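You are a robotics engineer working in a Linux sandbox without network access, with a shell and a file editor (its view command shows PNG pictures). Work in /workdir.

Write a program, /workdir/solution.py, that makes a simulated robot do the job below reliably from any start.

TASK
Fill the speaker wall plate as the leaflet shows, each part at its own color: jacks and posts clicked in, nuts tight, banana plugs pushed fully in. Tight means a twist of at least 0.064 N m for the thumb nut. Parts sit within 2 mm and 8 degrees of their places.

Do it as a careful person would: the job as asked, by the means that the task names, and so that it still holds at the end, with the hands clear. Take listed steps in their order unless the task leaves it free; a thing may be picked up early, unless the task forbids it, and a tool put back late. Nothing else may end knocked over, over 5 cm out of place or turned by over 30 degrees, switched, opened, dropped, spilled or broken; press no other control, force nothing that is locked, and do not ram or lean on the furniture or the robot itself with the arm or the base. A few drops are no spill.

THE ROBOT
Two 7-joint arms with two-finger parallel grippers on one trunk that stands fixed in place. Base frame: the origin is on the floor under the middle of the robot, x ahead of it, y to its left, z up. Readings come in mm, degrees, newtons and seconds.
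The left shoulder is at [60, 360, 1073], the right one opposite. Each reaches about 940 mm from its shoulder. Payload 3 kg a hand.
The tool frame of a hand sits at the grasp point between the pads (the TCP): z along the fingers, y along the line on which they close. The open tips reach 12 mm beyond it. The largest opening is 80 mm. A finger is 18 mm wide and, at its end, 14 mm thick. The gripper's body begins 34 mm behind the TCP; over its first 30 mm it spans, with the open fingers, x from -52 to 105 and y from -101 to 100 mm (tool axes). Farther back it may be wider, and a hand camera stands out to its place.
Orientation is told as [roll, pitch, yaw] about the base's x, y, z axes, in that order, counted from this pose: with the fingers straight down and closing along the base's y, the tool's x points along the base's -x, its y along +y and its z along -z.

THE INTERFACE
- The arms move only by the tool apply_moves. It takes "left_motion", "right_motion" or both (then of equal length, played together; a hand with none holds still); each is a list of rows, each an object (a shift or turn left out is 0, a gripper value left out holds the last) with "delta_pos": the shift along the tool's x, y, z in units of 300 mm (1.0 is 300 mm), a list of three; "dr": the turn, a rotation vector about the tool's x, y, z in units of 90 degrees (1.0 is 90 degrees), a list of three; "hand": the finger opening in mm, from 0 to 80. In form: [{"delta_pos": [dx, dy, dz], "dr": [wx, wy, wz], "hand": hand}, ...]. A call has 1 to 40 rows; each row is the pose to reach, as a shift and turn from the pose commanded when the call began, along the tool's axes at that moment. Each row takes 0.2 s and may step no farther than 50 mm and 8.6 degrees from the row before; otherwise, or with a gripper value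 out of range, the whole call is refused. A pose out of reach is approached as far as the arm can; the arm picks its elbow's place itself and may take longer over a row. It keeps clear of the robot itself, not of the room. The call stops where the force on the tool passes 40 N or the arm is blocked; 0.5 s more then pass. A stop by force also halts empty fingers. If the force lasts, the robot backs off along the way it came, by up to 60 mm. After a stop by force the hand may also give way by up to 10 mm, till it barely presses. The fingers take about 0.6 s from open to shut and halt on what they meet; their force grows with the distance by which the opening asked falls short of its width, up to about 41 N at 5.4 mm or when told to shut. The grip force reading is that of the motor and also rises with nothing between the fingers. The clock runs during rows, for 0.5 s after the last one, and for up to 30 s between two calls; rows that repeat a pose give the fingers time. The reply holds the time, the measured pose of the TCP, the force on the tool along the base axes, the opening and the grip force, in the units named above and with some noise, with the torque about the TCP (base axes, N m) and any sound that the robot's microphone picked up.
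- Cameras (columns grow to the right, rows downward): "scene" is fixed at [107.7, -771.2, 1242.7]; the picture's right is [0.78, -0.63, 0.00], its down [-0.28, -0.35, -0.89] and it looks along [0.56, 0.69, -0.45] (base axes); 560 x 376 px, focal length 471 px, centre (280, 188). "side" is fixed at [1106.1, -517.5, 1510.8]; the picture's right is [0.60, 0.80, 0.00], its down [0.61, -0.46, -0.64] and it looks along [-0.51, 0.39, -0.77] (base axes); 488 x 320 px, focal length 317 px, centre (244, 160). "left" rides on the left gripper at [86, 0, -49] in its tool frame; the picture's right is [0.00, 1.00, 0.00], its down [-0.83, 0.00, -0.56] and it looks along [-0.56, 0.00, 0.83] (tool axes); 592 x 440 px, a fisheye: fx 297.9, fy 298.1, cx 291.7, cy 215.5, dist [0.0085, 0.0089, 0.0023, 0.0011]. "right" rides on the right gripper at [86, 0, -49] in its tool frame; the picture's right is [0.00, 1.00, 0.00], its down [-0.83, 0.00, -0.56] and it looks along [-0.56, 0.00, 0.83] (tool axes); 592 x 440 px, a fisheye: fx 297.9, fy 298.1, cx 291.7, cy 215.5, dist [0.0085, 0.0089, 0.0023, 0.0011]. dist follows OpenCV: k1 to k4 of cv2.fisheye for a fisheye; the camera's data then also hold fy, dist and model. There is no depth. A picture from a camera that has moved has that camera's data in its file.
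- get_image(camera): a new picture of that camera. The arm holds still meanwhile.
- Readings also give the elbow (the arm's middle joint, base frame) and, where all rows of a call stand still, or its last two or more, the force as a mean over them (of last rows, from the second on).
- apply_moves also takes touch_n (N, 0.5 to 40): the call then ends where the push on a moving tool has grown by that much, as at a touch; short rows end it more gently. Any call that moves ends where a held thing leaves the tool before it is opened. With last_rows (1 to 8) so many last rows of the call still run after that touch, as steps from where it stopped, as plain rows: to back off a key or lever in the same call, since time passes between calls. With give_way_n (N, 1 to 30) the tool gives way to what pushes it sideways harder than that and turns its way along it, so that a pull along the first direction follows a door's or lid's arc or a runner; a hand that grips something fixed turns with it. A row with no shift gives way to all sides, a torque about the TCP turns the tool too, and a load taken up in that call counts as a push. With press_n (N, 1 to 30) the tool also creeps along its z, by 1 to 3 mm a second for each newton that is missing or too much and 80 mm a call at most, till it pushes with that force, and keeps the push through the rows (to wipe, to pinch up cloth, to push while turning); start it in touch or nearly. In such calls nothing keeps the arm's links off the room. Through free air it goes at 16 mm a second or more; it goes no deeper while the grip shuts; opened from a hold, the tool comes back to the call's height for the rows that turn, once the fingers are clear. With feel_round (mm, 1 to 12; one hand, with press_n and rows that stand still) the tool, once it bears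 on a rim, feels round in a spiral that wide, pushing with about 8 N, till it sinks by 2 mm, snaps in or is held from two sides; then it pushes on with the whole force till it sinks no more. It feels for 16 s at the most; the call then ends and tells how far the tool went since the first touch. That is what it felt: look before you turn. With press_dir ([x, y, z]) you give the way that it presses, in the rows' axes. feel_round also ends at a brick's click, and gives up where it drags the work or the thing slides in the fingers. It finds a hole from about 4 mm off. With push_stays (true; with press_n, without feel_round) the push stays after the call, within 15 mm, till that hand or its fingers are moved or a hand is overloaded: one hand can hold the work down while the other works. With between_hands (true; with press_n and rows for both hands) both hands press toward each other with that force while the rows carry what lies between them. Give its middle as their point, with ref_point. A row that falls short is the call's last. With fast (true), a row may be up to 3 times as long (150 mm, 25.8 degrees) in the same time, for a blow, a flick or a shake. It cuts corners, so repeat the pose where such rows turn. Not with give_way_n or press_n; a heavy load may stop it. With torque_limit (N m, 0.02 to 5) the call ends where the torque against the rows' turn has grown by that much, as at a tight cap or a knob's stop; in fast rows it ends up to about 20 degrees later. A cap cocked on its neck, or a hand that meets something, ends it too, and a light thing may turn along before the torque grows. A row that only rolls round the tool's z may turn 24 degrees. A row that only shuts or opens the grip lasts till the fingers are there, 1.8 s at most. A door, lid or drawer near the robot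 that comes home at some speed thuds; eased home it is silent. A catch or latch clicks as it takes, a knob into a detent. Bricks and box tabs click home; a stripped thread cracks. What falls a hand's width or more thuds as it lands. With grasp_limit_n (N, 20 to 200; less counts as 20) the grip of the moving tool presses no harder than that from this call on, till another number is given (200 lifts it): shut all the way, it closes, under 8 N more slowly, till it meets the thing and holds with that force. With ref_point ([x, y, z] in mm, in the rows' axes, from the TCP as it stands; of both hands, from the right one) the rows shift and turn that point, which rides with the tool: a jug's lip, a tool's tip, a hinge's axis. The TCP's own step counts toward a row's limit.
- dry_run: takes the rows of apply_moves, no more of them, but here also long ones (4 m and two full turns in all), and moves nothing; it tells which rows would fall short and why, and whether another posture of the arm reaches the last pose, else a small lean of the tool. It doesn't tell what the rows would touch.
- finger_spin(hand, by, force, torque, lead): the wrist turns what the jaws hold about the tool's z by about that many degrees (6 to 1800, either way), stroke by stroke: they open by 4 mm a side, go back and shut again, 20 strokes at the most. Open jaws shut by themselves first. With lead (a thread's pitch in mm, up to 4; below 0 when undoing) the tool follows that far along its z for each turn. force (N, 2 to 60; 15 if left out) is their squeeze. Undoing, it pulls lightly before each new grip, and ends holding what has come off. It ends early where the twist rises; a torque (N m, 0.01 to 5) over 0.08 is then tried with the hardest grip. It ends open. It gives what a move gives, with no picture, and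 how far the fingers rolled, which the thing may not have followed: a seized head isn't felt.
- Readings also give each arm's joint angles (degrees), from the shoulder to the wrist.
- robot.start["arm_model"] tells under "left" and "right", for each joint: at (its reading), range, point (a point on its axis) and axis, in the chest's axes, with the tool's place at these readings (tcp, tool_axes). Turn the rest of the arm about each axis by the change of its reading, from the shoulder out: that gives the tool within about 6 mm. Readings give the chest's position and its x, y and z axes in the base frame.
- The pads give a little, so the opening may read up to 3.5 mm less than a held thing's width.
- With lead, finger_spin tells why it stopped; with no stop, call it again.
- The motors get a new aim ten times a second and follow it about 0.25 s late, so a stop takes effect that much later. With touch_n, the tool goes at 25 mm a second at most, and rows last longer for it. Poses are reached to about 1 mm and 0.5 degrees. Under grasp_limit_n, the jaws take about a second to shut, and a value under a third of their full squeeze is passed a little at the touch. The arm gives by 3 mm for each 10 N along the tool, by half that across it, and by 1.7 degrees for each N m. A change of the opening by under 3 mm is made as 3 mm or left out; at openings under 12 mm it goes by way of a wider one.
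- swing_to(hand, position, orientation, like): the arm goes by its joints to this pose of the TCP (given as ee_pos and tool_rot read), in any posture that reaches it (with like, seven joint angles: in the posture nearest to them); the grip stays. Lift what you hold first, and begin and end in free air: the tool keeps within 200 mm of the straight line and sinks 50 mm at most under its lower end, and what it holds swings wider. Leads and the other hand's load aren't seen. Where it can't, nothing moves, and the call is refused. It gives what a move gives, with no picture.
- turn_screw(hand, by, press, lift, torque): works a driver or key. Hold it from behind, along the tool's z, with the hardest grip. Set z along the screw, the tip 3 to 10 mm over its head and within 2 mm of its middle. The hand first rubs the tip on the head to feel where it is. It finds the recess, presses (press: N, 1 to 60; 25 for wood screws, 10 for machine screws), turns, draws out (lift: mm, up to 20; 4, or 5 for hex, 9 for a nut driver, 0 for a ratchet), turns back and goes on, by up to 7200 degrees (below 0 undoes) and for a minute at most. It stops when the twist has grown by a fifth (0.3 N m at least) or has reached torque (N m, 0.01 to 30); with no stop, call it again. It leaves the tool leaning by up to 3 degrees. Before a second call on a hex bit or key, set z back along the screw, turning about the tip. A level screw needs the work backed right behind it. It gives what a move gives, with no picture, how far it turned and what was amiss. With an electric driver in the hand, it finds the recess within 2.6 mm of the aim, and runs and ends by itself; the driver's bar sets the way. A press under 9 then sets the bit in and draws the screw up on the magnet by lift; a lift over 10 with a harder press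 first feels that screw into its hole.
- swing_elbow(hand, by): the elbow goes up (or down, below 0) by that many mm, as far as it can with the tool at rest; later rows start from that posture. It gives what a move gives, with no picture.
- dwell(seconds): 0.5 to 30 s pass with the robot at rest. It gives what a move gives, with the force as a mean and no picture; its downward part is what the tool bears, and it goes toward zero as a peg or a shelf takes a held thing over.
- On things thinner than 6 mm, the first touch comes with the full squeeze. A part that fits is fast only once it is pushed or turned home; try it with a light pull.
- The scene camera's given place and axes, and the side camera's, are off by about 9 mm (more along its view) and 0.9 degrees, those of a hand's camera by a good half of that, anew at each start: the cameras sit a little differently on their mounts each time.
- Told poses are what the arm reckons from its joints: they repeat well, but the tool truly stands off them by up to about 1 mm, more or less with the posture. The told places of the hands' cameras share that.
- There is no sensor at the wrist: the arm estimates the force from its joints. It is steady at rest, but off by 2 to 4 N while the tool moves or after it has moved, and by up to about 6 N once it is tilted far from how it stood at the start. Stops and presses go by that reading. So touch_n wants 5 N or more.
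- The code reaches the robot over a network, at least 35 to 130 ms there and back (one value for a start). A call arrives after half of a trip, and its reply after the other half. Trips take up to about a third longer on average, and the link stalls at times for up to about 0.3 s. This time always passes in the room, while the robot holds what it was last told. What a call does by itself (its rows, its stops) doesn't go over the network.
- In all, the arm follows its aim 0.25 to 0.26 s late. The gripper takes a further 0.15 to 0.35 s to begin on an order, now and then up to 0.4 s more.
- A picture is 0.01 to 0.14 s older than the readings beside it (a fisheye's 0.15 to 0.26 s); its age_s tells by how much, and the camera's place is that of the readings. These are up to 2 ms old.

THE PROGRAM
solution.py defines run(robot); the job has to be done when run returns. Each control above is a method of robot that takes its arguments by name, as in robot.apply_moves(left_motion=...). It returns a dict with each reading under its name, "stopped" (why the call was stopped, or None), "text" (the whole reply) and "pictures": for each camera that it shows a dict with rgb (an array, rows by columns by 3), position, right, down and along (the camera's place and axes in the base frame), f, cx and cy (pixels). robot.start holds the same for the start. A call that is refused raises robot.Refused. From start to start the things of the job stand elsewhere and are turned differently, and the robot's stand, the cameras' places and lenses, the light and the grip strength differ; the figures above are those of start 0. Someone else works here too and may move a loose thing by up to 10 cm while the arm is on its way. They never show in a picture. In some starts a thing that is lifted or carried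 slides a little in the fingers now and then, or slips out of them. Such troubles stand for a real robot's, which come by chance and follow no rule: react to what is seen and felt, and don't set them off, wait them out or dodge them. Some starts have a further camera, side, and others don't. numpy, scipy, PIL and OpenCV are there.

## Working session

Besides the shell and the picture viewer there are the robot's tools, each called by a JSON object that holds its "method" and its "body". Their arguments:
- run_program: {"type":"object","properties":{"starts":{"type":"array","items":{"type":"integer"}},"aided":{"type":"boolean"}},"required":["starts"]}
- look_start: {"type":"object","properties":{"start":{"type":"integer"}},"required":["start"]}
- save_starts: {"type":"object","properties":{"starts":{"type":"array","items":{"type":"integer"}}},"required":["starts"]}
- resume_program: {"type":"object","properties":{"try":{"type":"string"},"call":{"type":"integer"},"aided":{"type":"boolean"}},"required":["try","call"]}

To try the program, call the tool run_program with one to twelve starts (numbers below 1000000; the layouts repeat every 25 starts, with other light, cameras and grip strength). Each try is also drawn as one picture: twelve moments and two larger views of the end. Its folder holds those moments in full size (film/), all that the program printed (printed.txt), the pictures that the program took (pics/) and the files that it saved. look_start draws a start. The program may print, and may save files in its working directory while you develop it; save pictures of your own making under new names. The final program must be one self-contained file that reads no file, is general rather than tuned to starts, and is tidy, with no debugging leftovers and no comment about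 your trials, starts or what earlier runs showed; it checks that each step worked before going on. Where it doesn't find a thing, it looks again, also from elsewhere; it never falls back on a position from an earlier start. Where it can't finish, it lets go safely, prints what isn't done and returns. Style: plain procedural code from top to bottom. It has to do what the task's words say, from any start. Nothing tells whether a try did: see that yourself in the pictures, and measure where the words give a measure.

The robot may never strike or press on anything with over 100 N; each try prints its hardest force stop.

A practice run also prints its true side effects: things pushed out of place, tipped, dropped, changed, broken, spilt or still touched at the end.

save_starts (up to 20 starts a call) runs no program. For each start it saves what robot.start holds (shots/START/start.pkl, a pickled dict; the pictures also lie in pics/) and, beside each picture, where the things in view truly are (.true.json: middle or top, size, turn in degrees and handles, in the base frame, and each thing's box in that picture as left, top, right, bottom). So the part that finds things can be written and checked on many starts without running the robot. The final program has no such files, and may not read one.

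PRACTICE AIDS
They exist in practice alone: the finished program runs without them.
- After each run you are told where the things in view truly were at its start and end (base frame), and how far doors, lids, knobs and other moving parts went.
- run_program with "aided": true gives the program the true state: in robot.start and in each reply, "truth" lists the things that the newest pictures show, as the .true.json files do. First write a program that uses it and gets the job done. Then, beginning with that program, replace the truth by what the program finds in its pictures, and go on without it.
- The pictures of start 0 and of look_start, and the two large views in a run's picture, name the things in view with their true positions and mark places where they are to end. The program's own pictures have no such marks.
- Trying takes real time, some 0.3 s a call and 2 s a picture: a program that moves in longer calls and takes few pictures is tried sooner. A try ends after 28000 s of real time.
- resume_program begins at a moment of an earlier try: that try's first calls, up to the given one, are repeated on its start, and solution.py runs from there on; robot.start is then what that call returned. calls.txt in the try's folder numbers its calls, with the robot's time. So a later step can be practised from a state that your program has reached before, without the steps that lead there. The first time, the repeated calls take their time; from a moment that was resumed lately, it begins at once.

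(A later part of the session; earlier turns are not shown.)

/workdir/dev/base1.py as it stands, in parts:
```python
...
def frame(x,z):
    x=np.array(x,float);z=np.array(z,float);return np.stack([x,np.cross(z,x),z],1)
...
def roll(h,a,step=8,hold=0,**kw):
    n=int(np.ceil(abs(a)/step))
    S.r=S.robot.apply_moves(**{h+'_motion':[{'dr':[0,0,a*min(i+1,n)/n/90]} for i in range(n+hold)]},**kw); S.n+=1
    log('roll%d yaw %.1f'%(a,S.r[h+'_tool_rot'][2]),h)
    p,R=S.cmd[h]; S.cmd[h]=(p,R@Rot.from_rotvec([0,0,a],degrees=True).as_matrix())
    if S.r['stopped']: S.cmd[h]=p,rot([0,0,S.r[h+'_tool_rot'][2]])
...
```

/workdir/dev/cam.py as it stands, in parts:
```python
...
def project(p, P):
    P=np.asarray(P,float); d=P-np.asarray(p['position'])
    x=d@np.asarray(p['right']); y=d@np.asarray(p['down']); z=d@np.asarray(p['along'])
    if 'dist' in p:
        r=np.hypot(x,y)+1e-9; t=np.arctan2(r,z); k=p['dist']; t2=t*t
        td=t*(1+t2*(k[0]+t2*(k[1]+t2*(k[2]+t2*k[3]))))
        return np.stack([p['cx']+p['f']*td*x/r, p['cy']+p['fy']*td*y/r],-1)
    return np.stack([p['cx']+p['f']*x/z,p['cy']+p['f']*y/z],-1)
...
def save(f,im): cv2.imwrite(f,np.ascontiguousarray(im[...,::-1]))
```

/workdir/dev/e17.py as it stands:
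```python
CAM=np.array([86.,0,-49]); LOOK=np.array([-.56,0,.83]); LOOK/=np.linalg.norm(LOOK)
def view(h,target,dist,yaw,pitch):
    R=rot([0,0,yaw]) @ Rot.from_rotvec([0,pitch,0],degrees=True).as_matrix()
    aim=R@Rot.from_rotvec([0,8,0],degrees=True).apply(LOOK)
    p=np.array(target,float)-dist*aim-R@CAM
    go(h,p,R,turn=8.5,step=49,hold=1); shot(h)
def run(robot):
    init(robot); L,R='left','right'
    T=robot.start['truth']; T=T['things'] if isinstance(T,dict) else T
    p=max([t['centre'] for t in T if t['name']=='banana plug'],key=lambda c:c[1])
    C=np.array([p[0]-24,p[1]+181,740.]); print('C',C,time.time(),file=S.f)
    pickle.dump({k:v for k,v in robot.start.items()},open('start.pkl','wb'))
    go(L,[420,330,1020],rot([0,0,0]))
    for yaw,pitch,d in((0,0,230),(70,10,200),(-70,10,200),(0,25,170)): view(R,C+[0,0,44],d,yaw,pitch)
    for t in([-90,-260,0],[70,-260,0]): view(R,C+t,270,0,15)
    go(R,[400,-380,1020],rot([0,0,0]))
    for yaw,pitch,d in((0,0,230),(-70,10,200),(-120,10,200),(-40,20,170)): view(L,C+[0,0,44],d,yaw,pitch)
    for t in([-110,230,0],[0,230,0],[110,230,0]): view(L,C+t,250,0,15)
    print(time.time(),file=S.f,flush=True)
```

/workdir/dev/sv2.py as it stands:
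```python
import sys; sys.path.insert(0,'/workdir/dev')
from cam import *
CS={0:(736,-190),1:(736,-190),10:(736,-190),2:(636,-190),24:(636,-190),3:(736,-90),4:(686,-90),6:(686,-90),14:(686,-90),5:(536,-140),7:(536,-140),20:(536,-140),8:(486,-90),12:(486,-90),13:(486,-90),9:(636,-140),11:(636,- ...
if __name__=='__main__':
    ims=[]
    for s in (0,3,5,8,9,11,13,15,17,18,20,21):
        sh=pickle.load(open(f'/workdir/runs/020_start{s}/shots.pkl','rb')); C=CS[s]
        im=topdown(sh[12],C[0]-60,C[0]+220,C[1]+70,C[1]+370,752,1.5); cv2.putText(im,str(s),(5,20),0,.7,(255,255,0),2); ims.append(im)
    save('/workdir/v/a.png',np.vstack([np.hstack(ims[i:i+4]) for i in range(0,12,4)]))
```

View /workdir/v/a.png

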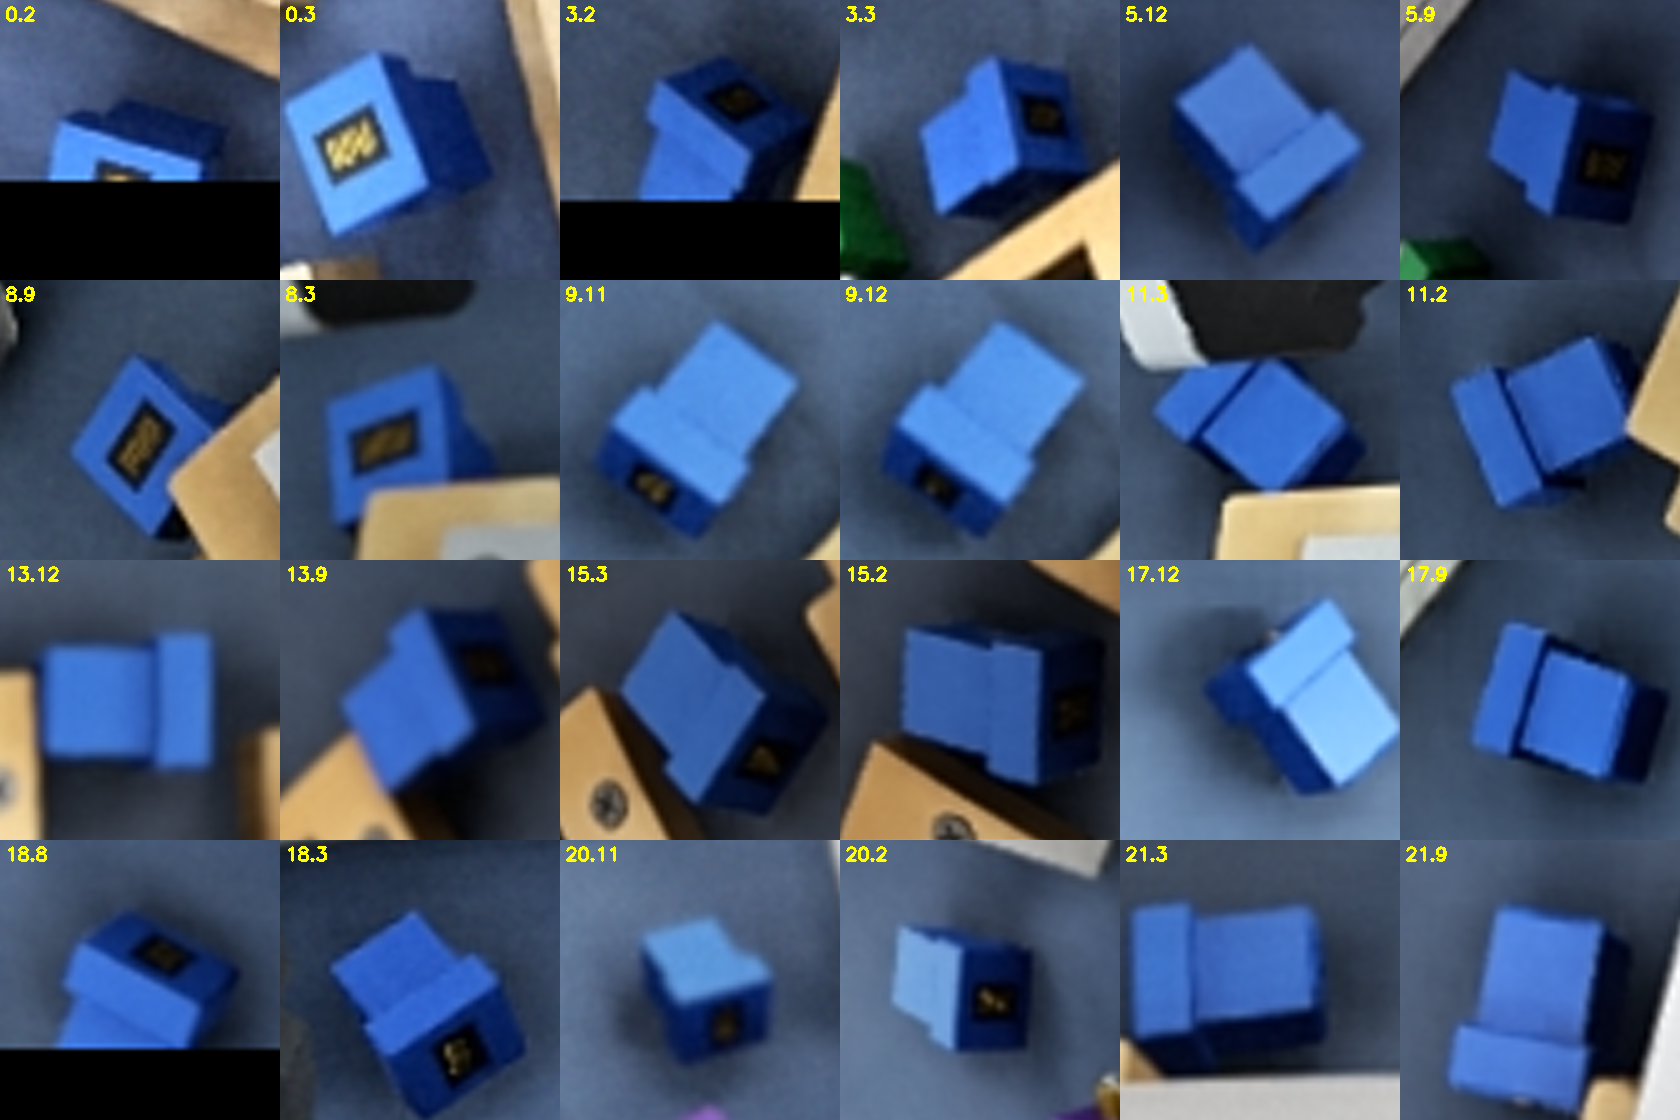

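```bash
cd /workdir; mkdir -p src; cat > dev/t3.py <<'E'
import sys; sys.path.insert(0,'/workdir/dev')
from sv2 import *
np.set_printoptions(precision=2,suppress=True,linewidth=200)
for s in (0,3,9,13,17,20):
    sh=pickle.load(open(f'/workdir/runs/020_start{s}/shots.pkl','rb')); C=np.array([*CS[s],740.])
    o=[]
    for i in (0,1,2,3,6,7,9,11):
        p=sh[i]
        def med(P):
            uv=project(p,P).round().astype(int); ok=(uv[:,0]>0)&(uv[:,0]<592)&(uv[:,1]>0)&(uv[:,1]<280)
            return np.median(p['rgb'][uv[ok,1],uv[ok,0]],0).astype(int) if ok.any() else None
        g=np.random.uniform(-1,1,(2000,3))
        o.append(f"{i}:{med(C+[0,0,44.5]+g*[50,78,0])}{med(C+[-100,0,0]+g*[100,200,0])}")
    print(s,' '.join(o))
print({k:(v if k!='rgb' else v.shape) for k,v in sh[0].items() if k!='last'})
print(sh[0]['last'])
st=pickle.load(open('/workdir/shots/0/start.pkl','rb')); print(st.keys()); print({k:(v if k!='rgb' else v.shape) for k,v in st['pictures']['scene'].items()})
E
python3 dev/t3.py; diff runs/020_start0/solution.py <(cat dev/base1.py dev/e17.py) | head -30; cat runs/020_start0/log.txt | cut -c1-150
```

```text
0 0:[229 231 238][115 140 176] 1:[197 201 218][ 91 114 154] 2:[251 252 253][136 163 208] 3:[229 232 246][124 151 193] 6:[236 220 211][118 130 154] 7:[232 216 207][116 128 152] 9:[200 188 187][ 74  85 110] 11:[239 225 218][ 79  90 117]
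3 0:[250 247 251][114 136 167] 1:[225 223 229][110 132 164] 2:[234 233 238][115 138 168] 3:[250 249 251][124 147 179] 6:[232 238 240][111 138 163] 7:[224 230 233][106 132 157] 9:[204 212 215][ 97 122 152] 11:[179 186 190][ 67  85 106]
9 0:[227 224 222][107 128 148] 1:[213 210 208][101 122 144] 2:[218 215 212][108 130 153] 3:[188 183 181][ 90 109 124] 6:[207 212 219][ 89 111 137] 7:[201 205 210][ 84 107 133] 9:[202 207 212][ 77  98 124] 11:[246 249 254][ 91 113 141]
13 0:[247 241 235][107 122 139] 1:[187 182 175][ 97 113 131] 2:[239 234 228][109 127 145] 3:[169 160 155][ 90 103 111] 6:[229 224 222][ 96 110 127] 7:[175 166 165][ 93 107 127] 9:[184 173 171][100 115 134] 11:[197 190 185][101 115 137]
17 0:[210 212 221][101 123 149] 1:[156 161 168][ 60  77 100] 2:[201 205 211][104 130 158] 3:[199 202 211][107 129 149] 6:[233 240 245][103 130 160] 7:[230 237 241][101 128 159] 9:[218 225 230][ 98 124 153] 11:[240 246 249][ 98 124 155]
20 0:[234 233 233][106 127 151] 1:[220 221 225][108 131 164] 2:[216 215 217][104 128 156] 3:[203 203 206][105 128 148] 6:[219 220 223][ 95 116 139] 7:[200 200 204][ 99 122 150] 9:[182 182 188][ 96 118 146] 11:[194 196 201][ 93 112 136]
{'position': array([ 434.9, -139.7,  990.4]), 'right': array([-0.,  1.,  0.]), 'down': array([ 0.83, -0.  ,  0.56]), 'along': array([ 0.56,  0.  , -0.83]), 'f': 297.9, 'cx': 291.7, 'cy': 215.5, 'fy': 298.1, 'dist': array([0.01, 0.01, 0.  , 0.  ]), 'model': 'fisheye', 'age_s': 0.227, 'rgb': (440, 592, 3), 'cam': 'right'}
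{'stopped': None, 'clock': 2.9, 'left_ee_pos': [419.8, 329.8, 1020.2], 'left_tool_rot': [0.0, 0.0, 0.1], 'left_contact_force': [-0.7, 0.5, 1.6], 'left_torque': [0.12, -0.08, 0.04], 'left_opening': 79.9, 'left_grasp_force': 0.0, 'left_joint angles': [5.9, -29.7, -1.1, 156.1, -0.7, 53.7, 5.5], 'left_elbow': [-24.1, 370.0, 1388.1], 'right_ee_pos': [520.6, -139.6, 941.8], 'right_tool_rot': [0.0, 0.0, 0.0], 'right_contact_force': [1.2, -0.4, 1.1], 'right_torque': [0.01, 0.08, 0.01], 'right_opening': 79.9, 'right_grasp_force': 0.1, 'right_joint angles': [19.8, 4.4, 5.8, 134.1, -0.6, 41.6, 26.0], 'right_elbow': [156.9, -316.0, 1382.0], "right joints allow a turn about the tool's z of": [90.0, -230.0], 'chest position': [-0.1, 0.0, 1072.9], 'chest axes': [[1.0, 0.0, 0.0001], [0.0, 1.0, 0.0], [-0.0001, 0.0, 1.0]], 'truth': [{'name': 'insulating bushing', 'centre': [387.0, 2.0, 747.0], 'size': [21.0, 21.0, 14.0], 'yaw': -88.0, 'tilt': 0, 'foot_top_z': [740.0, 754.0]}, {'name': 'banana plug', 'centre': [560.0, -413.0, 767.0], 'size': [13.0, 13.0, 51.0], 'yaw': -90.0, 'tilt': 0, 'foot_top_z': [741.0, 792.0]}, {'name': 'insulating bushing', 'centre': [482.0, 99.0, 747.0], 'size': [21.0, 21.0, 14.0], 'yaw': 19.0, 'tilt': 0, 'foot_top_z': [740.0, 754.0]}, {'name': 'banana plug', 'centre': [560.0, -321.0, 767.0], 'size': [13.0, 13.0, 51.0], 'yaw': -90.0, 'tilt': 0, 'foot_top_z': [741.0, 792.0]}, {'name': 'insulating bushing', 'centre': [635.0, 126.0, 747.0], 'size': [21.0, 21.0, 14.0], 'yaw': 0.0, 'tilt': 0, 'foot_top_z': [740.0, 754.0]}, {'name': 'banana plug', 'centre': [560.0, -459.0, 767.0], 'size': [13.0, 13.0, 51.0], 'yaw': -90.0, 'tilt': 0, 'foot_top_z': [741.0, 792.0]}, {'name': 'insulating bushing', 'centre': [623.0, -64.0, 747.0], 'size': [21.0, 21.0, 14.0], 'yaw': 143.0, 'tilt':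 0, 'foot_top_z': [740.0, 754.0]}, {'name': 'banana plug', 'centre': [560.0, -367.0, 767.0], 'size': [13.0, 13.0, 51.0], 'yaw': -90.0, 'tilt': 0, 'foot_top_z': [741.0, 792.0]}, {'name': 'binding post', 'centre': [477.0, 45.0, 749.0], 'size': [17.0, 17.0, 45.0], 'yaw': -85.0, 'tilt': 90, 'foot_top_z': [740.0, 757.0]}, {'name': 'thumb nut', 'centre': [522.0, -301.0, 748.0], 'size': [17.0, 17.0, 17.0], 'yaw': 79.0, 'tilt': 0, 'foot_top_z': [740.0, 757.0]}, {'name': 'binding post', 'centre': [619.0, 190.0, 749.0], 'size': [17.0, 17.0, 45.0], 'yaw': 37.0, 'tilt': 90, 'foot_top_z': [740.0, 757.0]}, {'name': 'thumb nut', 'centre': [389.0, -420.0, 748.0], 'size': [17.0, 17.0, 17.0], 'yaw': -52.0, 'tilt': 0, 'foot_top_z': [740.0, 757.0]}, {'name': 'binding post', 'centre': [559.0, 21.0, 749.0], 'size': [17.0, 17.0, 45.0], 'yaw': 35.0, 'tilt': 90, 'foot_top_z': [740.0, 757.0]}, {'name': 'thumb nut', 'centre': [505.0, -369.0, 748.0], 'size': [17.0, 17.0, 17.0], 'yaw': -134.0, 'tilt': 0, 'foot_top_z': [740.0, 757.0]}, {'name': 'binding post', 'centre': [525.0, 133.0, 762.0], 'size': [17.0, 17.0, 45.0], 'yaw': -90.0, 'tilt': 0, 'foot_top_z': [740.0, 785.0]}, {'name': 'thumb nut', 'centre': [365.0, -354.0, 748.0], 'size': [17.0, 17.0, 17.0], 'yaw': -144.0, 'tilt': 0, 'foot_top_z': [740.0, 757.0]}]}
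dict_keys(['stopped', 'text', 'clock', 'left_ee_pos', 'left_tool_rot', 'left_contact_force', 'left_torque', 'left_opening', 'left_grasp_force', 'left_joint angles', 'left_elbow', 'right_ee_pos', 'right_tool_rot', 'right_contact_force', 'right_torque', 'right_opening', 'right_grasp_force', 'right_joint angles', 'right_elbow', 'chest position', 'chest axes', 'pictures', 'arm_model'])
{'position': array([ 107.7, -771.2, 1242.7]), 'right': array([ 0.78, -0.63,  0.  ]), 'down': array([-0.28, -0.35, -0.89]), 'along': array([ 0.56,  0.69, -0.45]), 'f': 471.4, 'cx': 280.0, 'cy': 188.0, 'age_s': 0.014, 'rgb': (376, 560, 3)}
C [ 736. -190.  740.] 1798221061.4975638
1 go l [ 419.4  329.8 1019.5] err [-0.6 -0.2 -0.5] [-0.2 -0.1 -0.1] F [1.2, -0.8, -1.2] Tz -0.08 o 80.0 0.0 t 1.6 rt 1 
2 go r [ 721.  -189.5  941.8] err [-0.1  0.5  0.1] [0. 0. 0.] F [0.7, 0.3, 0.0] Tz 0.02 o 80.0 0.2 t 4.0 rt 4 
4 go r [ 743.2 -169.8  913.1] err [0.  0.4 0. ] [ 0.1 -0.  -0.1] F [0.8, 0.2, 0.4] Tz 0.04 o 80.0 0.1 t 6.8 rt 8 
6 go r [ 743.3 -209.4  913.2] err [0.1 0.4 0.1] [-0.1  0.2 -0.2] F [1.1, -0.4, 0.1] Tz 0.08 o 80.0 0.0 t 11.2 rt 15 
8 go r [ 776.5 -195.4  884.3] err [-13.7  -5.4  11.1] [ -2.5  -3.7 -19.3] F [2.1, 0.6, 1.4] Tz 0.02 o 80.0 0.0 t 13.5 rt 20 ['right hand out of reach,
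10 go r [ 568.3 -396.7  946.2] err [-96.5  53.3  10.8] [ -2.3  -3.8 -19.4] F [1.3, 1.0, -0.5] Tz -0.03 o 80.0 0.1 t 16.5 rt 25 
12 go r [ 719.5 -448.7  957. ] err [-105.3    1.3   21.6] [ -2.3  -3.7 -19.3] F [0.9, 1.2, 0.7] Tz 0.06 o 80.0 0.0 t 18.3 rt 29 
14 go r [ 338.  -237.7 1009.8] err [-62.  142.3 -10.2] [ -2.5  -3.4 -19.4] F [0.2, 0.9, -0.7] Tz 0.02 o 80.0 0.1 t 21.9 rt 34 
15 go l [ 690.2 -136.8  949.5] err [-30.9  53.2   7.8] [ 0.   0.  -0.1] F [0.3, -1.0, -1.3] Tz -0.12 o 80.0 0.0 t 25.3 rt 39 ['left hand out of reach,
17 go l [ 689.5 -136.4  948.2] err [-53.7  73.4  35.1] [-6.  -8.5 68.5] F [0.5, -0.3, -0.8] Tz -0.01 o 80.0 0.1 t 26.3 rt 43 ['left hand out of reach,
19 go l [ 685.2 -136.4  947.6] err [-40.3  71.8  34.5] [ -9.4  -6.6 108.9] F [0.3, 0.2, -0.3] Tz 0.0 o 80.0 0.1 t 27.5 rt 46 ['left hand out of reach,
21 go l [686.9 -89.3 912.4] err [-84.5 130.4  34.8] [ -9.7  -6.2 109.1] F [2.2, -0.1, -0.6] Tz 0.01 o 80.0 0.0 t 30.6 rt 53 
23 go l [ 588.  -185.   913.8] err [ -60.7 -225.    -2. ] [-9.6 -5.2 87.9] F [1.9, -0.1, -0.9] Tz -0.16 o 80.0 0.1 t 32.7 rt 58 ['left hand out of rea
25 go l [591.3 -76.2 909.1] err [-167.4 -116.2   -6.7] [-9.5 -5.3 87.9] F [1.9, 0.6, -0.5] Tz -0.1 o 80.0 0.0 t 35.0 rt 63 
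27 go l [595.   33.4 904.3] err [-273.7   -6.6  -11.5] [-9.6 -5.2 87.9] F [1.4, -0.1, -0.5] Tz -0.04 o 80.0 0.0 t 36.6 rt 67 
1798221130.9142125
```

```bash
cd /workdir; cat > dev/t4.py <<'E'
import sys; sys.path.insert(0,'/workdir/dev')
from sv2 import *
# zoomed crops of parts from truth
ims={k:[] for k in('binding post','thumb nut','insulating bushing','banana plug')}
for s in (0,3,5,8,9,11,13,15,17,18,20,21):
    sh=pickle.load(open(f'/workdir/runs/020_start{s}/shots.pkl','rb'))
    T=pickle.load(open(f'/workdir/runs/020_start{s}/start.pkl','rb'))['truth']
    for t in T:
        if t['name'] not in ims: continue
        P=np.array(t['centre']); b=[]
        for p in sh:
            uv=project(p,P)
            if 40<uv[0]<550 and 30<uv[1]<280: b.append((np.linalg.norm(P-p['position']),uv,p))
        if not b: continue
        d,uv,p=min(b,key=lambda b:b[0]); k=d/298*(3.2 if t['name'] in('binding post','banana plug') else 5.5)
        M=np.array([[k,0,100-k*uv[0]],[0,k,100-k*uv[1]]])
        ims[t['name']].append((d,cv2.warpAffine(p['rgb'],M,(200,200),flags=cv2.INTER_CUBIC)[::-1,::-1]))
L=[]
for k,n in zip(ims,(18,9,9,9)): L+=[i for d,i in sorted(ims[k],key=lambda b:b[0])[:n]]
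save('/workdir/v/a.png',np.vstack([np.hstack(L[i:i+9]) for i in range(0,45,9)]))
E
python3 dev/t4.py
```

```text
(no output)
```

View /workdir/v/a.png

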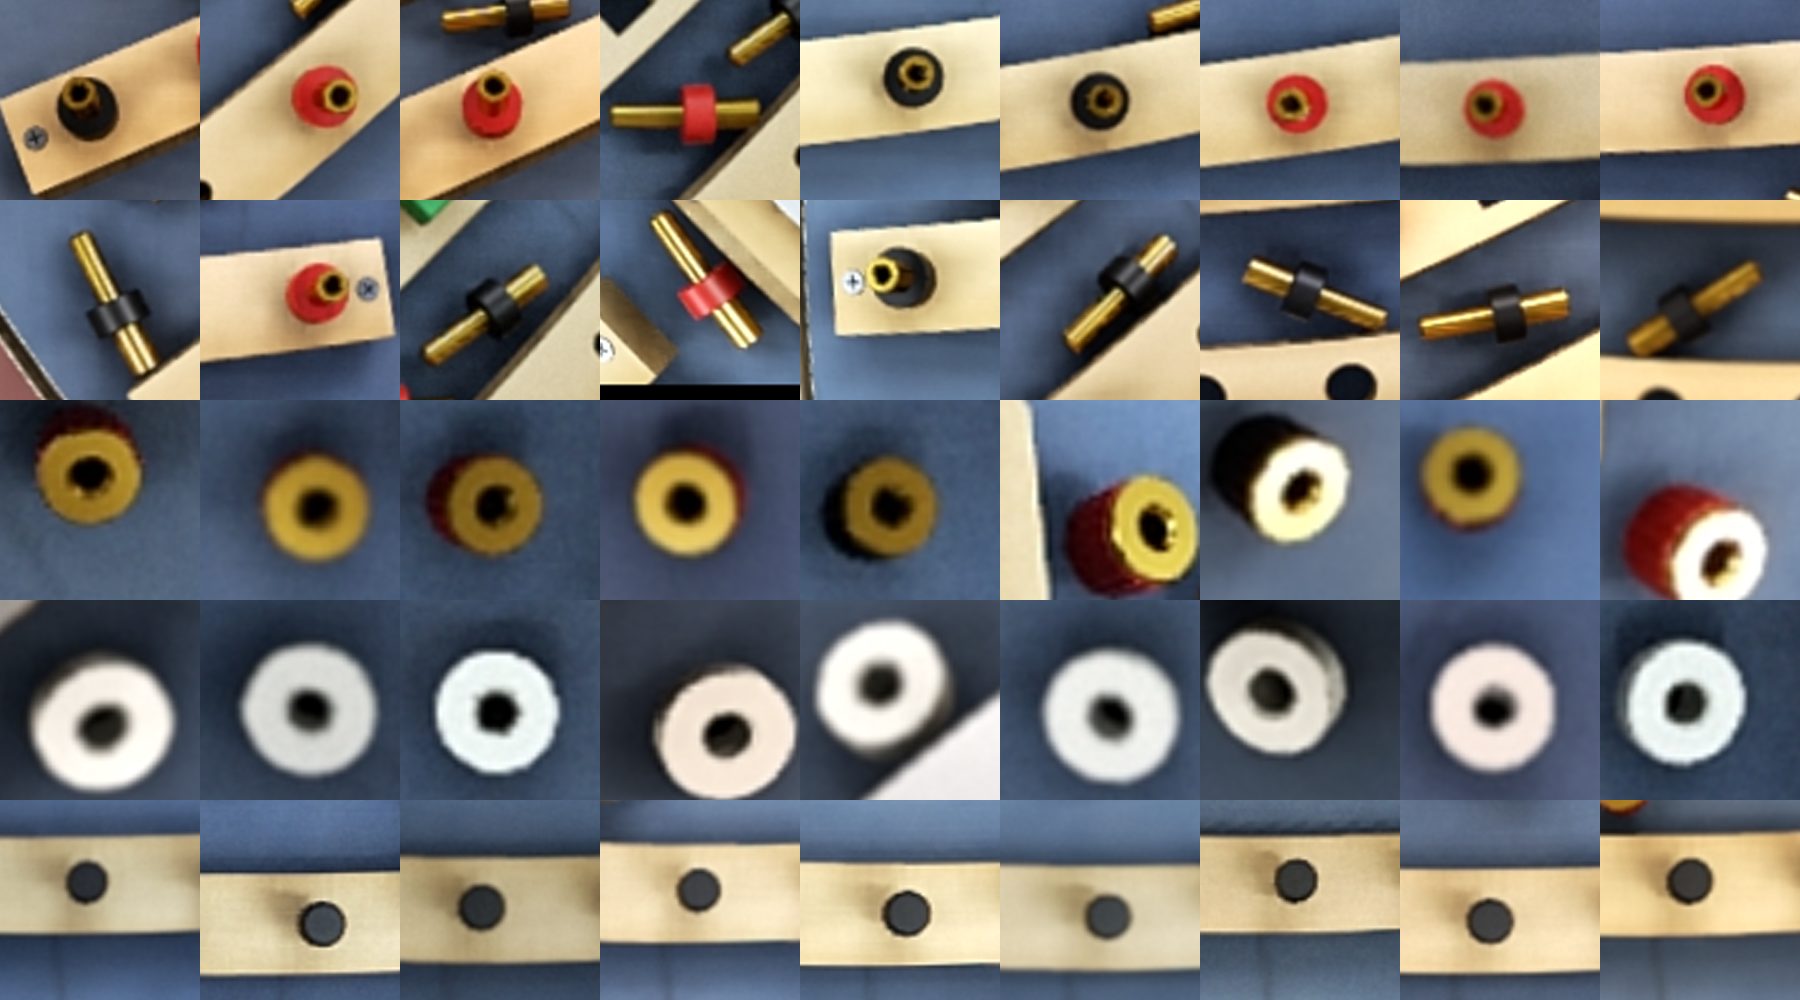

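```bash
cd /workdir; cat > src/10_base.py <<'E'
"""Fills a speaker wall plate: jacks, bushings, binding posts, thumb nuts, banana plugs.

Lengths are in mm, angles in degrees, forces in N. A pose is a point p and a matrix R
whose columns are the axes, both in the robot's base frame.
"""
import itertools
import math
from types import SimpleNamespace as Record

import cv2
import numpy as np
from scipy import ndimage
from scipy.optimize import least_squares
from scipy.spatial.transform import Rotation

# ------------------------------------------------------------------ geometry

X, Y, Z = np.eye(3)
EYE = np.eye(3)
DOWN = np.diag([-1.0, 1.0, -1.0])
norm = np.linalg.norm


def unit(v):
    return v / (norm(v, axis=-1, keepdims=True) + 1e-12)


def turn(vector):
    """The matrix of a rotation vector."""
    return Rotation.from_rotvec(np.array(vector, float), degrees=True).as_matrix()


def turn_of(R):
    """The rotation vector of a matrix."""
    return Rotation.from_matrix(R).as_rotvec(degrees=True)


def axes_from(x, z):
    z = unit(z)
    x = unit(x - z * (x @ z))
    return np.stack([x, np.cross(z, x), z], 1)


def heading(v):
    return math.degrees(math.atan2(v[1], v[0]))


def wrap(angle):
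    return (angle + 180) % 360 - 180


def level(v):
    return v * [1, 1, 0]


# ------------------------------------------------------------------ the things of the job

OTHER, WHITE, BLACK, RED, GOLD, GREEN, PURPLE, BLUE, WOOD, INK, HOLE, SHINE = range(12)
NAMES = {WHITE: "white", BLACK: "black", RED: "red", GREEN: "green", PURPLE: "purple", BLUE: "blue"}


def box(z0, z1, half_x, half_y, colour=OTHER, x=0.0, y=0.0):
    return Record(round=False, colour=colour, centre=np.array([x, y, (z0 + z1) / 2]),
                  half=np.array([half_x, half_y, (z1 - z0) / 2]))


def rod(z0, z1, radius, colour=OTHER, x=0.0, y=0.0):
    solid = box(z0, z1, radius, radius, colour, x, y)
    solid.round = True
    return solid


def body(solids, p, R):
    return Record(solids=solids, p=np.array(p, float), R=R)


# The kit, in its own frame: the origin is on the table under the middle of the plate.
PLATE_TOP = 44.5
JACK_HOLES = [(GREEN, -33, 0), (PURPLE, 0, 0), (BLUE, 33, 0)]
POST_HOLES = [(RED, 24, 52), (BLACK, -24, 52), (RED, 24, -52), (BLACK, -24, -52)]
PLATE = [box(38, PLATE_TOP, 53, 81, WHITE)]
MARKS = ([rod(PLATE_TOP, PLATE_TOP + 0.02, 14.25, INK, x, y) for _, x, y in POST_HOLES]
         + [rod(PLATE_TOP, PLATE_TOP + 0.04, 12.05, WHITE, x, y) for _, x, y in POST_HOLES]
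         + [box(PLATE_TOP, PLATE_TOP + 0.02, 6.9, 2.9, INK, x, y)
            for _, x, _ in JACK_HOLES for y in (-16, 16)])
OPENINGS = ([rod(PLATE_TOP, PLATE_TOP + 0.06, 7.1, HOLE, x, y) for _, x, y in POST_HOLES]
            + [box(PLATE_TOP, PLATE_TOP + 0.06, 8.3, 7.4, HOLE, x, y) for _, x, y in JACK_HOLES])
CRADLE = [box(0, 10, 62, 115, WOOD), box(0, 38, 62, 14.5, WOOD, 0, 83.5),
          box(0, 38, 62, 14.5, WOOD, 0, -83.5), box(0, 38, 53, 69, WOOD)]
RACKS = {"bushing": box(0, 9.4, 16, 95, WOOD, -86.5, 250), "post": box(0, 20, 16, 95, WOOD, -11.5, 250),
         "jack": box(0, 12, 18, 74, WOOD, 62.3, 230), "plug": box(0, 20, 16, 95, WOOD, 24, -250)}
FIXTURES = PLATE + CRADLE + list(RACKS.values())
E
cat > src/20_sight.py <<'E'


# ------------------------------------------------------------------ cameras

def view_of(picture, correction=np.zeros(6)):
    """A picture with its camera's pose, corrected by a shift and a turn in the camera's axes."""
    axes = np.stack([picture["right"], picture["down"], picture["along"]], 1).astype(float)
    view = Record(rgb=np.ascontiguousarray(picture["rgb"]), dist=picture.get("dist"),
                  focal=np.array([picture["f"], picture.get("fy", picture["f"])]),
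                  centre=np.array([picture["cx"], picture["cy"]]) - 0.5,
                  told=(np.array(picture["position"], float), Rotation.from_matrix(axes).as_matrix()),
                  screens=[], tints=None)
    view.smooth = cv2.GaussianBlur(np.sqrt(view.rgb.astype(np.float32) * 255 + 500), (0, 0), 0.6)
    return corrected(view, correction)


def corrected(view, correction):
    eye, axes = view.told
    return Record(**{**vars(view), "eye": eye + axes @ correction[:3], "axes": axes @ turn(correction[3:])})


def project(view, points):
    x, y, z = np.moveaxis((points - view.eye) @ view.axes, -1, 0)
    if view.dist is None:
        scale = 1 / np.maximum(z, 1e-3)
    else:
        r = np.hypot(x, y) + 1e-9
        angle = np.arctan2(r, z)
        scale = angle * np.polyval([*view.dist[::-1], 1], angle * angle) / r
    return np.stack([x * scale, y * scale], -1) * view.focal + view.centre


def sample(image, pixels, how=cv2.INTER_LINEAR):
    """The image's values at a grid of pixel positions."""
    return cv2.remap(image, pixels.astype(np.float32), None, how)


def trace(eye, rays, thing, shrink=0.0):
    """For each ray: at what multiple of its length it first meets the thing, and on which colour."""
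    eye, rays = (eye - thing.p) @ thing.R, thing.R.T @ rays.T + 1e-9
    depth, colour = np.full(rays.shape[1], np.inf), np.zeros(rays.shape[1], int)
    flat = rays[0] ** 2 + rays[1] ** 2
    for solid in thing.solids:
        start, half = eye - solid.centre, solid.half - shrink
        if half[2] <= 0:
            continue
        middle, span = -start[:, None] / rays, half[:, None] / np.abs(rays)
        if solid.round:
            closest = -(start[0] * rays[0] + start[1] * rays[1]) / flat
            square = closest ** 2 - (start[0] ** 2 + start[1] ** 2 - half[0] ** 2) / flat
            middle[:2], span[:2] = closest, np.sign(square) * np.sqrt(np.abs(square))
        enter, leave = (middle - span).max(0), (middle + span).min(0)
        hit = (enter < leave) & (enter > 0) & (enter < depth)
        depth[hit], colour[hit] = enter[hit], solid.colour
    return depth, colour


def in_sight(view, points, screens=()):
    """Which points the view shows: inside its picture, and behind neither a hand nor the screens."""
    flat = points.reshape(-1, 3)
    pixels, size = project(view, flat), np.array(view.rgb.shape[1::-1])
    seen = ((pixels > 4) & (pixels < size - 5)).all(1)
    if view.dist is not None:
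        seen &= norm(pixels - view.centre, axis=1) < 0.525 * size[0]
    for screen in [*view.screens, *screens]:
        seen[seen] = trace(view.eye, flat[seen] - view.eye, screen, 0.15)[0] > 1
    return seen.reshape(points.shape[:-1])


def level_grid(centre, half_x, half_y, cell, R=EYE):
    """Points on a level plane: rows run along x, columns along y."""
    xs, ys = (np.arange(-round(half / cell), round(half / cell) + 1) * cell for half in (half_x, half_y))
    return centre + xs[:, None, None] * R[:, 0] + ys[None, :, None] * R[:, 1]


# ------------------------------------------------------------------ fitting shapes to edges

def outline(thing, eye, spacing=1.5):
    """Points on the thing's edges and contours as seen from the eye, with their tangents."""
    eye = (eye - thing.p) @ thing.R
    points, tangents = [], []

    def line(middle, axis, half):
        count = int(min(2 * half / spacing, 16))
        steps = (np.arange(count) - (count - 1) / 2) * 1.8 * half / max(count, 1)
        points.append(middle + steps[:, None] * EYE[axis])
        tangents.append(np.tile(EYE[axis], (count, 1)))

    for solid in thing.solids:
        centre, half = solid.centre, solid.half
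        levels = (1, -1) if half[2] > 0.1 else (1,)
        if solid.round:
            count = int(np.clip(2 * np.pi * half[0] / spacing, 10, 32))
            angles = np.arange(count) * 2 * np.pi / count
            spokes = np.stack([np.cos(angles), np.sin(angles), 0 * angles], 1)
            for side in levels:
                points.append(centre + half[0] * spokes + side * half[2] * Z)
                tangents.append(np.cross(Z, spokes))
            away = level(eye - centre)
            aside = math.degrees(math.acos(min(1, half[0] / (norm(away) + 1e-9))))
            for side in (1, -1):
                line(centre + half[0] * turn(side * aside * Z) @ unit(away), 2, half[2])
        else:
            for i in (1, -1):
                for j in levels:
                    line(centre + half * [0, i, j], 0, half[0])
                    line(centre + half * [i, 0, j], 1, half[1])
                    line(centre + half * [i, j, 0], 2, half[2])
    return np.vstack(points), np.vstack(tangents)


def find_edges(view, thing, reach, screens=()):
    """Searches the picture across each visible edge of the thing, up to reach pixels either way.

    Gives the edge points in the thing's frame, the pixels found for them, the directions
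    across the edges, and how clear each edge is (0 to 1).
    """
    local, tangents = outline(thing, view.eye)
    points, tangents = local @ thing.R.T + thing.p, tangents @ thing.R.T
    seen = in_sight(view, points, [thing, *screens])
    local, points, tangents = local[seen], points[seen], tangents[seen]
    if not len(points):
        return local, np.zeros((0, 2)), np.zeros((0, 2)), np.zeros(0)
    rays = points - view.eye
    aside = 0.2 * unit(np.cross(tangents, rays))
    before, after = (trace(view.eye, rays + side * aside, thing)[1] for side in (-1, 1))
    pixels = project(view, points)
    along = unit(project(view, points + 0.1 * tangents) - pixels)
    across = project(view, points + aside) - pixels
    across = unit(across - along * (across * along).sum(1, keepdims=True))

    steps = np.arange(-reach - 2, reach + 2.01, 0.25)
    lines = pixels[:, None] + steps[:, None] * across[:, None]
    rows = np.arange(len(lines))
    slope = norm(4 * ndimage.gaussian_filter1d(sample(view.smooth, lines, cv2.INTER_CUBIC), 2, 1, 1), axis=2)
    tints = np.stack([sample(tint, lines) for tint in view.tints])
    change = 12 * ndimage.gaussian_filter1d(tints[after, rows] - tints[before, rows], 4, 1, 1)
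    fitting = np.where((before == after)[:, None], 0.3, np.clip(change, 0, 1))
    merit = np.minimum(slope / 25, 1.5) * fitting * np.exp(-0.5 * (steps / reach) ** 2)
    peak = np.zeros(slope.shape, bool)
    peak[:, 4:-4] = ((slope >= np.roll(slope, 1, 1)) & (slope > np.roll(slope, -1, 1)))[:, 4:-4]
    best = np.clip((merit * peak).argmax(1), 1, len(steps) - 2)
    left, top, right = (slope[rows, best + i] for i in (-1, 0, 1))
    offset = steps[best] + 0.125 * np.clip((left - right) / (left - 2 * top + right - 1e-9), -1, 1)
    return local, pixels + offset[:, None] * across, across, np.minimum(3 * (merit * peak)[rows, best], 1)


def edge_errors(view, p, R, edges):
    local, pixels, across, clearness = edges
    return ((project(view, local @ R.T + p) - pixels) * across).sum(1) * clearness


def settle(thing, views, spread, reaches=(4, 3, 2, 1.5), screens=(), frame=EYE):
    """The thing, moved until its edges lie on those in the views.

    spread tells how far it may plausibly shift along, and turn about, the frame's axes.
    The result's match is the share of its edges that were found where they belong.
    """
    spread = np.array(spread, float)

    def moved(x):
        step = x * spread
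        return thing.p + frame @ step[:3], turn(frame @ step[3:]) @ thing.R

    def errors(x):
        p, R = moved(x)
        return np.concatenate([edge_errors(view, p, R, found) for view, found in zip(views, edges)])

    def softened(x):
        e = errors(x) / (0.3 * reach)
        return np.r_[1.5 * x, np.sign(e) * np.sqrt(np.log1p(e * e))]

    x = np.zeros(6)
    for reach in reaches:
        edges = [find_edges(view, body(thing.solids, *moved(x)), reach, screens) for view in views]
        x = least_squares(softened, x, max_nfev=8).x
    clearness = np.concatenate([found[3] for found in edges])
    close = np.abs(errors(x)) < 0.8 * clearness
    p, R = moved(x)
    return Record(**{**vars(thing), "p": p, "R": R, "match": (clearness * close).sum() / max(len(close), 20)})
E
cat > src/30_plate.py <<'E'


# ------------------------------------------------------------------ finding the plate

def plate_pattern(yaw, cell):
    """The plate and its cradle as seen from straight above, in rough colours."""
    kit = body(PLATE + CRADLE + MARKS + OPENINGS, np.zeros(3), turn(yaw * Z))
    fine = level_grid(PLATE_TOP * Z, 60, 90, cell / 3)
    colours = trace(1e5 * Z, fine.reshape(-1, 3) - 1e5 * Z, kit)[1].reshape(fine.shape[:2])
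    shades = np.full(12, 0.3, np.float32)
    shades[[WHITE, WOOD, HOLE]] = 1.0, 0.55, 0.1
    return cv2.blur(shades[colours], (3, 3))[::3, ::3]


def match_plate(view, centre, half, heights, patterns, cell):
    """The best place for the plate in one view: its score, the kit's origin and its yaw."""
    pale = cv2.GaussianBlur(view.rgb.min(2).astype(np.float32), (0, 0), 0.7)
    best = (0.0, None, None)
    for height in heights:
        grid = level_grid(level(centre) + (height + PLATE_TOP) * Z, half + 60, half + 90, cell)
        above = sample(pale, project(view, grid))
        for yaw, pattern in patterns.items():
            scores = cv2.matchTemplate(above, pattern, cv2.TM_CCOEFF_NORMED)
            row, column = np.unravel_index(scores.argmax(), scores.shape)
            if scores[row, column] > best[0]:
                middle = grid[row + pattern.shape[0] // 2, column + pattern.shape[1] // 2]
                best = (scores[row, column], middle - PLATE_TOP * Z, yaw)
    return best


def fit_marks(view, kit, reaches=(4, 3, 2, 1.5), spread=(9, 9, 9, 3, 3, 3)):
    """The kit's pose as the printed marks on the plate give it in one view."""
    marks = body(MARKS + [box(PLATE_TOP - 0.1, PLATE_TOP, 500, 500, WHITE)], kit.p, kit.R)
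    return settle(marks, [view], spread, reaches)
E
cat > dev/T.py <<'E'
import sys,pickle,time,glob; sys.path.insert(0,'/workdir/dev')
from sv2 import CS
from cam import save
def load(*names):
    g=sys._getframe(1).f_globals
    for f in sorted(glob.glob('/workdir/src/*.py')):
        if not names or any(f.split('/')[-1].startswith(n) for n in names): exec(compile(open(f).read(),f,'exec'),g)
    g['np'].set_printoptions(precision=2,suppress=True,linewidth=200)
S12=(0,3,5,8,9,11,13,15,17,18,20,21)
def shots(s): return pickle.load(open(f'/workdir/runs/020_start{s}/shots.pkl','rb'))
def truth(s): return pickle.load(open(f'/workdir/runs/020_start{s}/start.pkl','rb'))['truth']
def sheet(ims,w,f='/workdir/v/a.png'):
    import numpy as np
    ims=list(ims)
    while len(ims)%w: ims.append(ims[0]*0)
    save(f,np.vstack([np.hstack(ims[i:i+w]) for i in range(0,len(ims),w)]))
E
cat > dev/t5.py <<'E'
from T import *
load()
pats={y:plate_pattern(y,3) for y in range(-24,25,6)}
for s in range(25):
    st=pickle.load(open(f'/workdir/shots/{s}/start.pkl','rb')); t=time.time(); o=[]
    for n,p in st['pictures'].items():
        sc,c,y=match_plate(view_of(p),np.array([600,0,0.]),450,range(680,801,20),pats,3)
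        o.append(f"{n} {sc:.2f} {(c-[*CS[s],740]).astype(int)} {y}")
    print(s,' | '.join(o),'%.1f'%(time.time()-t))
E
cd dev; python3 t5.py
```

```text
0 scene 0.74 [8 1 0] 0 | right 1.00 [-583  328  -40] -18 | left 1.00 [-451 -134  -60] -18 | side 0.64 [ 20 -20  20] 0 0.8
1 scene 0.71 [  2 -23  20] 0 | right 1.00 [-523  529  -60] -24 | left 1.00 [-442 -101  -40] -12 | side 0.73 [-4  4  0] 0 0.8
2 scene 0.70 [-39  -2  40] 0 | right 1.00 [-384  319  -60] -12 | left 1.00 [-369 -143  -20] 12 | side 0.73 [3 4 0] 0 0.8
3 scene 0.69 [-25 -27  20] 0 | right 1.00 [-412  387  -40] 0 | left 1.00 [-421 -219  -40] -18 | side 1.00 [233 363 -60] -24 0.8
4 scene 1.00 [238 498 -60] -24 | right 1.00 [-326  447    0] -18 | left 0.81 [-479  -63  -60] 24 | side 0.76 [ 1 -3  0] 0 0.8
5 scene 1.00 [286 467 -40] -24 | right 1.00 [-293 -271    0] -18 | left 1.00 [-242   98  -60] 24 | side 0.79 [13 -1  0] 0 0.8
6 scene 0.72 [10  3  0] 0 | right 1.00 [-332  393  -60] -12 | left 1.00 [-473 -114   20] 6 | side 1.00 [ 280 -219  -40] -24 0.8
7 scene 0.64 [ -2  23 -20] 0 | right 1.00 [-236  236   20] 12 | left 1.00 [-257  -10   60] 24 | side 0.66 [  7  -1 -20] 0 0.8
8 scene 0.69 [-12   6   0] 0 | right 1.00 [-270  177  -60] -24 | left 1.00 [-219  -51  -60] -18 | side 1.00 [ 249 -327  -60] -24 0.8
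9 scene 1.00 [327 590 -40] -24 | right 1.00 [-204 -250   20] 0 | left 0.76 [-6  8  0] 0 | side 0.68 [ -6 -13  20] 0 0.8
10 scene 1.00 [290 454 -60] -24 | right 1.00 [-529  271  -20] -24 | left 1.00 [-364   61  -60] -6 | side 0.70 [ -1 -11   0] 0 0.8
11 scene 0.68 [18  9  0] 0 | right 1.00 [-438  450  -60] 18 | left 1.00 [-423 -108  -60] 0 | side 1.00 [216 636 -60] -24 0.8
12 scene 0.72 [ 15  12 -20] 0 | right 1.00 [-123  399  -60] 12 | left 1.00 [-300   45  -40] -6 | side 0.65 [ 42  60 -60] 0 0.8
13 scene 1.00 [519 321 -40] -24 | right 1.00 [-252  237  -40] -12 | left 1.00 [-183   78    0] -18 | side 0.70 [6 9 0] 0 0.8
14 scene 1.00 [340 498 -40] -24 | right 1.00 [-347  294    0] -12 | left 1.00 [-389  -78  -60] -12 | side 1.00 [ 289 -354  -60] -12 0.8
15 scene 0.68 [11 13  0] 0 | right 1.00 [-346  331  -40] -24 | left 1.00 [-478  145    0] -6 | side 0.73 [-1  1  0] 0 0.8
16 scene 0.62 [ -8 -29  20] 0 | right 0.94 [-410  379   40] -18 | left 1.00 [-290   46  -60] -12 | side 0.65 [ 10  22 -20] 0 0.8
17 scene 1.00 [296 537 -40] -24 | right 1.00 [-316  366  -20] -6 | left 1.00 [-283 -237  -60] -24 | side 0.68 [  2 -15   0] 0 0.8
18 scene 0.58 [9 1 0] 0 | right 1.00 [-243  547  -60] 24 | left 1.00 [-225 -110  -60] 6 | side 0.53 [-36 -41  40] 0 0.8
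19 scene 0.72 [ 4 19  0] 0 | right 1.00 [-500  403  -60] -24 | left 1.00 [-437  163   40] 18 | side 0.66 [10 -8  0] 0 0.8
20 scene 0.64 [ -8 -28   0] 0 | right 1.00 [-329  365  -60] 24 | left 1.00 [-230  -52  -20] 6 | side 0.72 [-20   8 -20] 0 0.8
21 scene 0.65 [  6   6 -20] 0 | right 1.00 [-222 -309   40] -18 | left 1.00 [-288 -129  -60] 12 | side 1.00 [ 297 -192  -40] -24 0.8
22 scene 0.71 [10 28  0] 0 | right 1.00 [-419  367  -20] -18 | left 1.00 [-329    4  -40] -6 | side 1.00 [220 589 -60] -24 0.8
23 scene 1.00 [223 535 -60] -24 | right 1.00 [-413  517  -60] -12 | left 1.00 [-296 -131  -40] 12 | side 0.72 [  7   4 -20] 0 0.8
24 scene 0.70 [ 15  16 -20] 0 | right 1.00 [-264  460  -60] 24 | left 1.00 [-363  184  -60] -12 | side 1.00 [ 414 -227  -60] -18 0.8
```

```bash
cd /workdir; python3 - <<'E'
import re
s=open('src/30_plate.py').read()
s=s.replace("""        above = sample(pale, project(view, grid))
""","""        above = sample(pale, project(view, grid))
        above += 8 * (np.indices(above.shape).sum(0) % 2)  # keeps blank areas from matching
""")
open('src/30_plate.py','w').write(s)
E
cd dev; python3 t5.py
```

```text
0 scene 0.74 [8 1 0] 0 | right 0.75 [5 4 0] 0 | left 0.71 [ 11 -14 -20] 0 | side 0.64 [ 20 -20  20] 0 0.8
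1 scene 0.70 [  2 -23  20] 0 | right 0.75 [-1 -8  0] 0 | left 0.72 [ 5 -2  0] 0 | side 0.72 [-4  4  0] 0 0.8
2 scene 0.69 [-39  -2  40] 0 | right 0.73 [ 3 -2  0] 0 | left 0.73 [-3 -8  0] 0 | side 0.73 [3 4 0] 0 0.8
3 scene 0.69 [-25 -27  20] 0 | right 0.78 [8 0 0] 0 | left 0.73 [ 11  -3 -20] 0 | side 0.67 [5 9 0] 0 0.8
4 scene 0.70 [  4 -48 -40] 0 | right 0.75 [-8  6  0] 0 | left 0.73 [-5  6 20] 0 | side 0.76 [ 1 -3  0] 0 0.8
5 scene 0.73 [13 -1  0] 0 | right 0.72 [4 2 0] 0 | left 0.45 [ 457 -289  -40] 24 | side 0.79 [13 -1  0] 0 0.8
6 scene 0.72 [10  3  0] 0 | right 0.84 [4 0 0] 0 | left 0.77 [-8  3  0] 0 | side 0.73 [-5  0  0] 0 0.8
7 scene 0.64 [ -2  23 -20] 0 | right 0.82 [ 1 -1  0] 0 | left 0.53 [-5 11 20] 0 | side 0.65 [  7  -1 -20] 0 0.8
8 scene 0.69 [-12   6   0] 0 | right 0.76 [-3 12  0] 0 | left 0.82 [ 9 -3  0] 0 | side 0.70 [0 0 0] 0 0.8
9 scene 0.69 [-3  5  0] 0 | right 0.73 [ 6 -1  0] 0 | left 0.75 [-6  8  0] 0 | side 0.68 [ -6 -13  20] 0 0.8
10 scene 0.70 [-10  13  20] 0 | right 0.76 [-13   4  20] 0 | left 0.76 [-1 -8  0] 0 | side 0.69 [ -1 -11   0] 0 0.8
11 scene 0.68 [18  9  0] 0 | right 0.76 [-3  0  0] 0 | left 0.73 [3 3 0] 0 | side 0.67 [ 3  0 20] 0 0.8
12 scene 0.71 [ 15  12 -20] 0 | right 0.45 [24 -3 20] 18 | left 0.46 [ 384 -165  -60] 24 | side 0.63 [ 42  60 -60] 0 0.8
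13 scene 0.67 [-12  21  20] 0 | right 0.76 [6 3 0] 0 | left 0.50 [-3  0  0] 0 | side 0.70 [6 9 0] 0 0.8
14 scene 0.68 [-5 15  0] 0 | right 0.76 [1 0 0] 0 | left 0.72 [1 3 0] 0 | side 0.65 [ 7  3 20] 0 0.8
15 scene 0.68 [11 13  0] 0 | right 0.74 [-7 -8 20] 0 | left 0.72 [ 5 -8  0] 0 | side 0.72 [-1  1  0] 0 0.8
16 scene 0.62 [ -8 -29  20] 0 | right 0.75 [  4 -11   0] 0 | left 0.60 [-2 13  0] 0 | side 0.63 [ 10  22 -20] 0 0.8
17 scene 0.72 [ 11 -30 -20] 0 | right 0.79 [-4  3  0] 0 | left 0.76 [-1  9 20] 0 | side 0.68 [  2 -15   0] 0 0.8
18 scene 0.58 [9 1 0] 0 | right 0.77 [-6 -5  0] 0 | left 0.44 [-39 538  20] 18 | side 0.52 [-36 -41  40] 0 0.8
19 scene 0.72 [ -5 -17  20] 0 | right 0.77 [ 10  -2 -20] 0 | left 0.69 [1 4 0] 0 | side 0.65 [10 -8  0] 0 0.8
20 scene 0.64 [ -8 -28   0] 0 | right 0.78 [ 1 -1  0] 0 | left 0.43 [454 -64 -40] 24 | side 0.72 [-20   8 -20] 0 0.8
21 scene 0.65 [  6   6 -20] 0 | right 0.75 [-6  6  0] 0 | left 0.46 [  6 -12   0] 0 | side 0.67 [9 6 0] 0 0.8
22 scene 0.70 [10 28  0] 0 | right 0.74 [-2  1  0] 0 | left 0.44 [340 -68 -20] 24 | side 0.73 [-5  7  0] 0 0.8
23 scene 0.71 [10 10 20] 0 | right 0.76 [ 4 -5  0] 0 | left 0.43 [-2  7 20] 0 | side 0.72 [  7   4 -20] 0 0.8
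24 scene 0.70 [-12 -11   0] 0 | right 0.78 [-9 -2 20] 0 | left 0.47 [ 276 -113   60] 24 | side 0.63 [15 -5 20] 0 0.8
```

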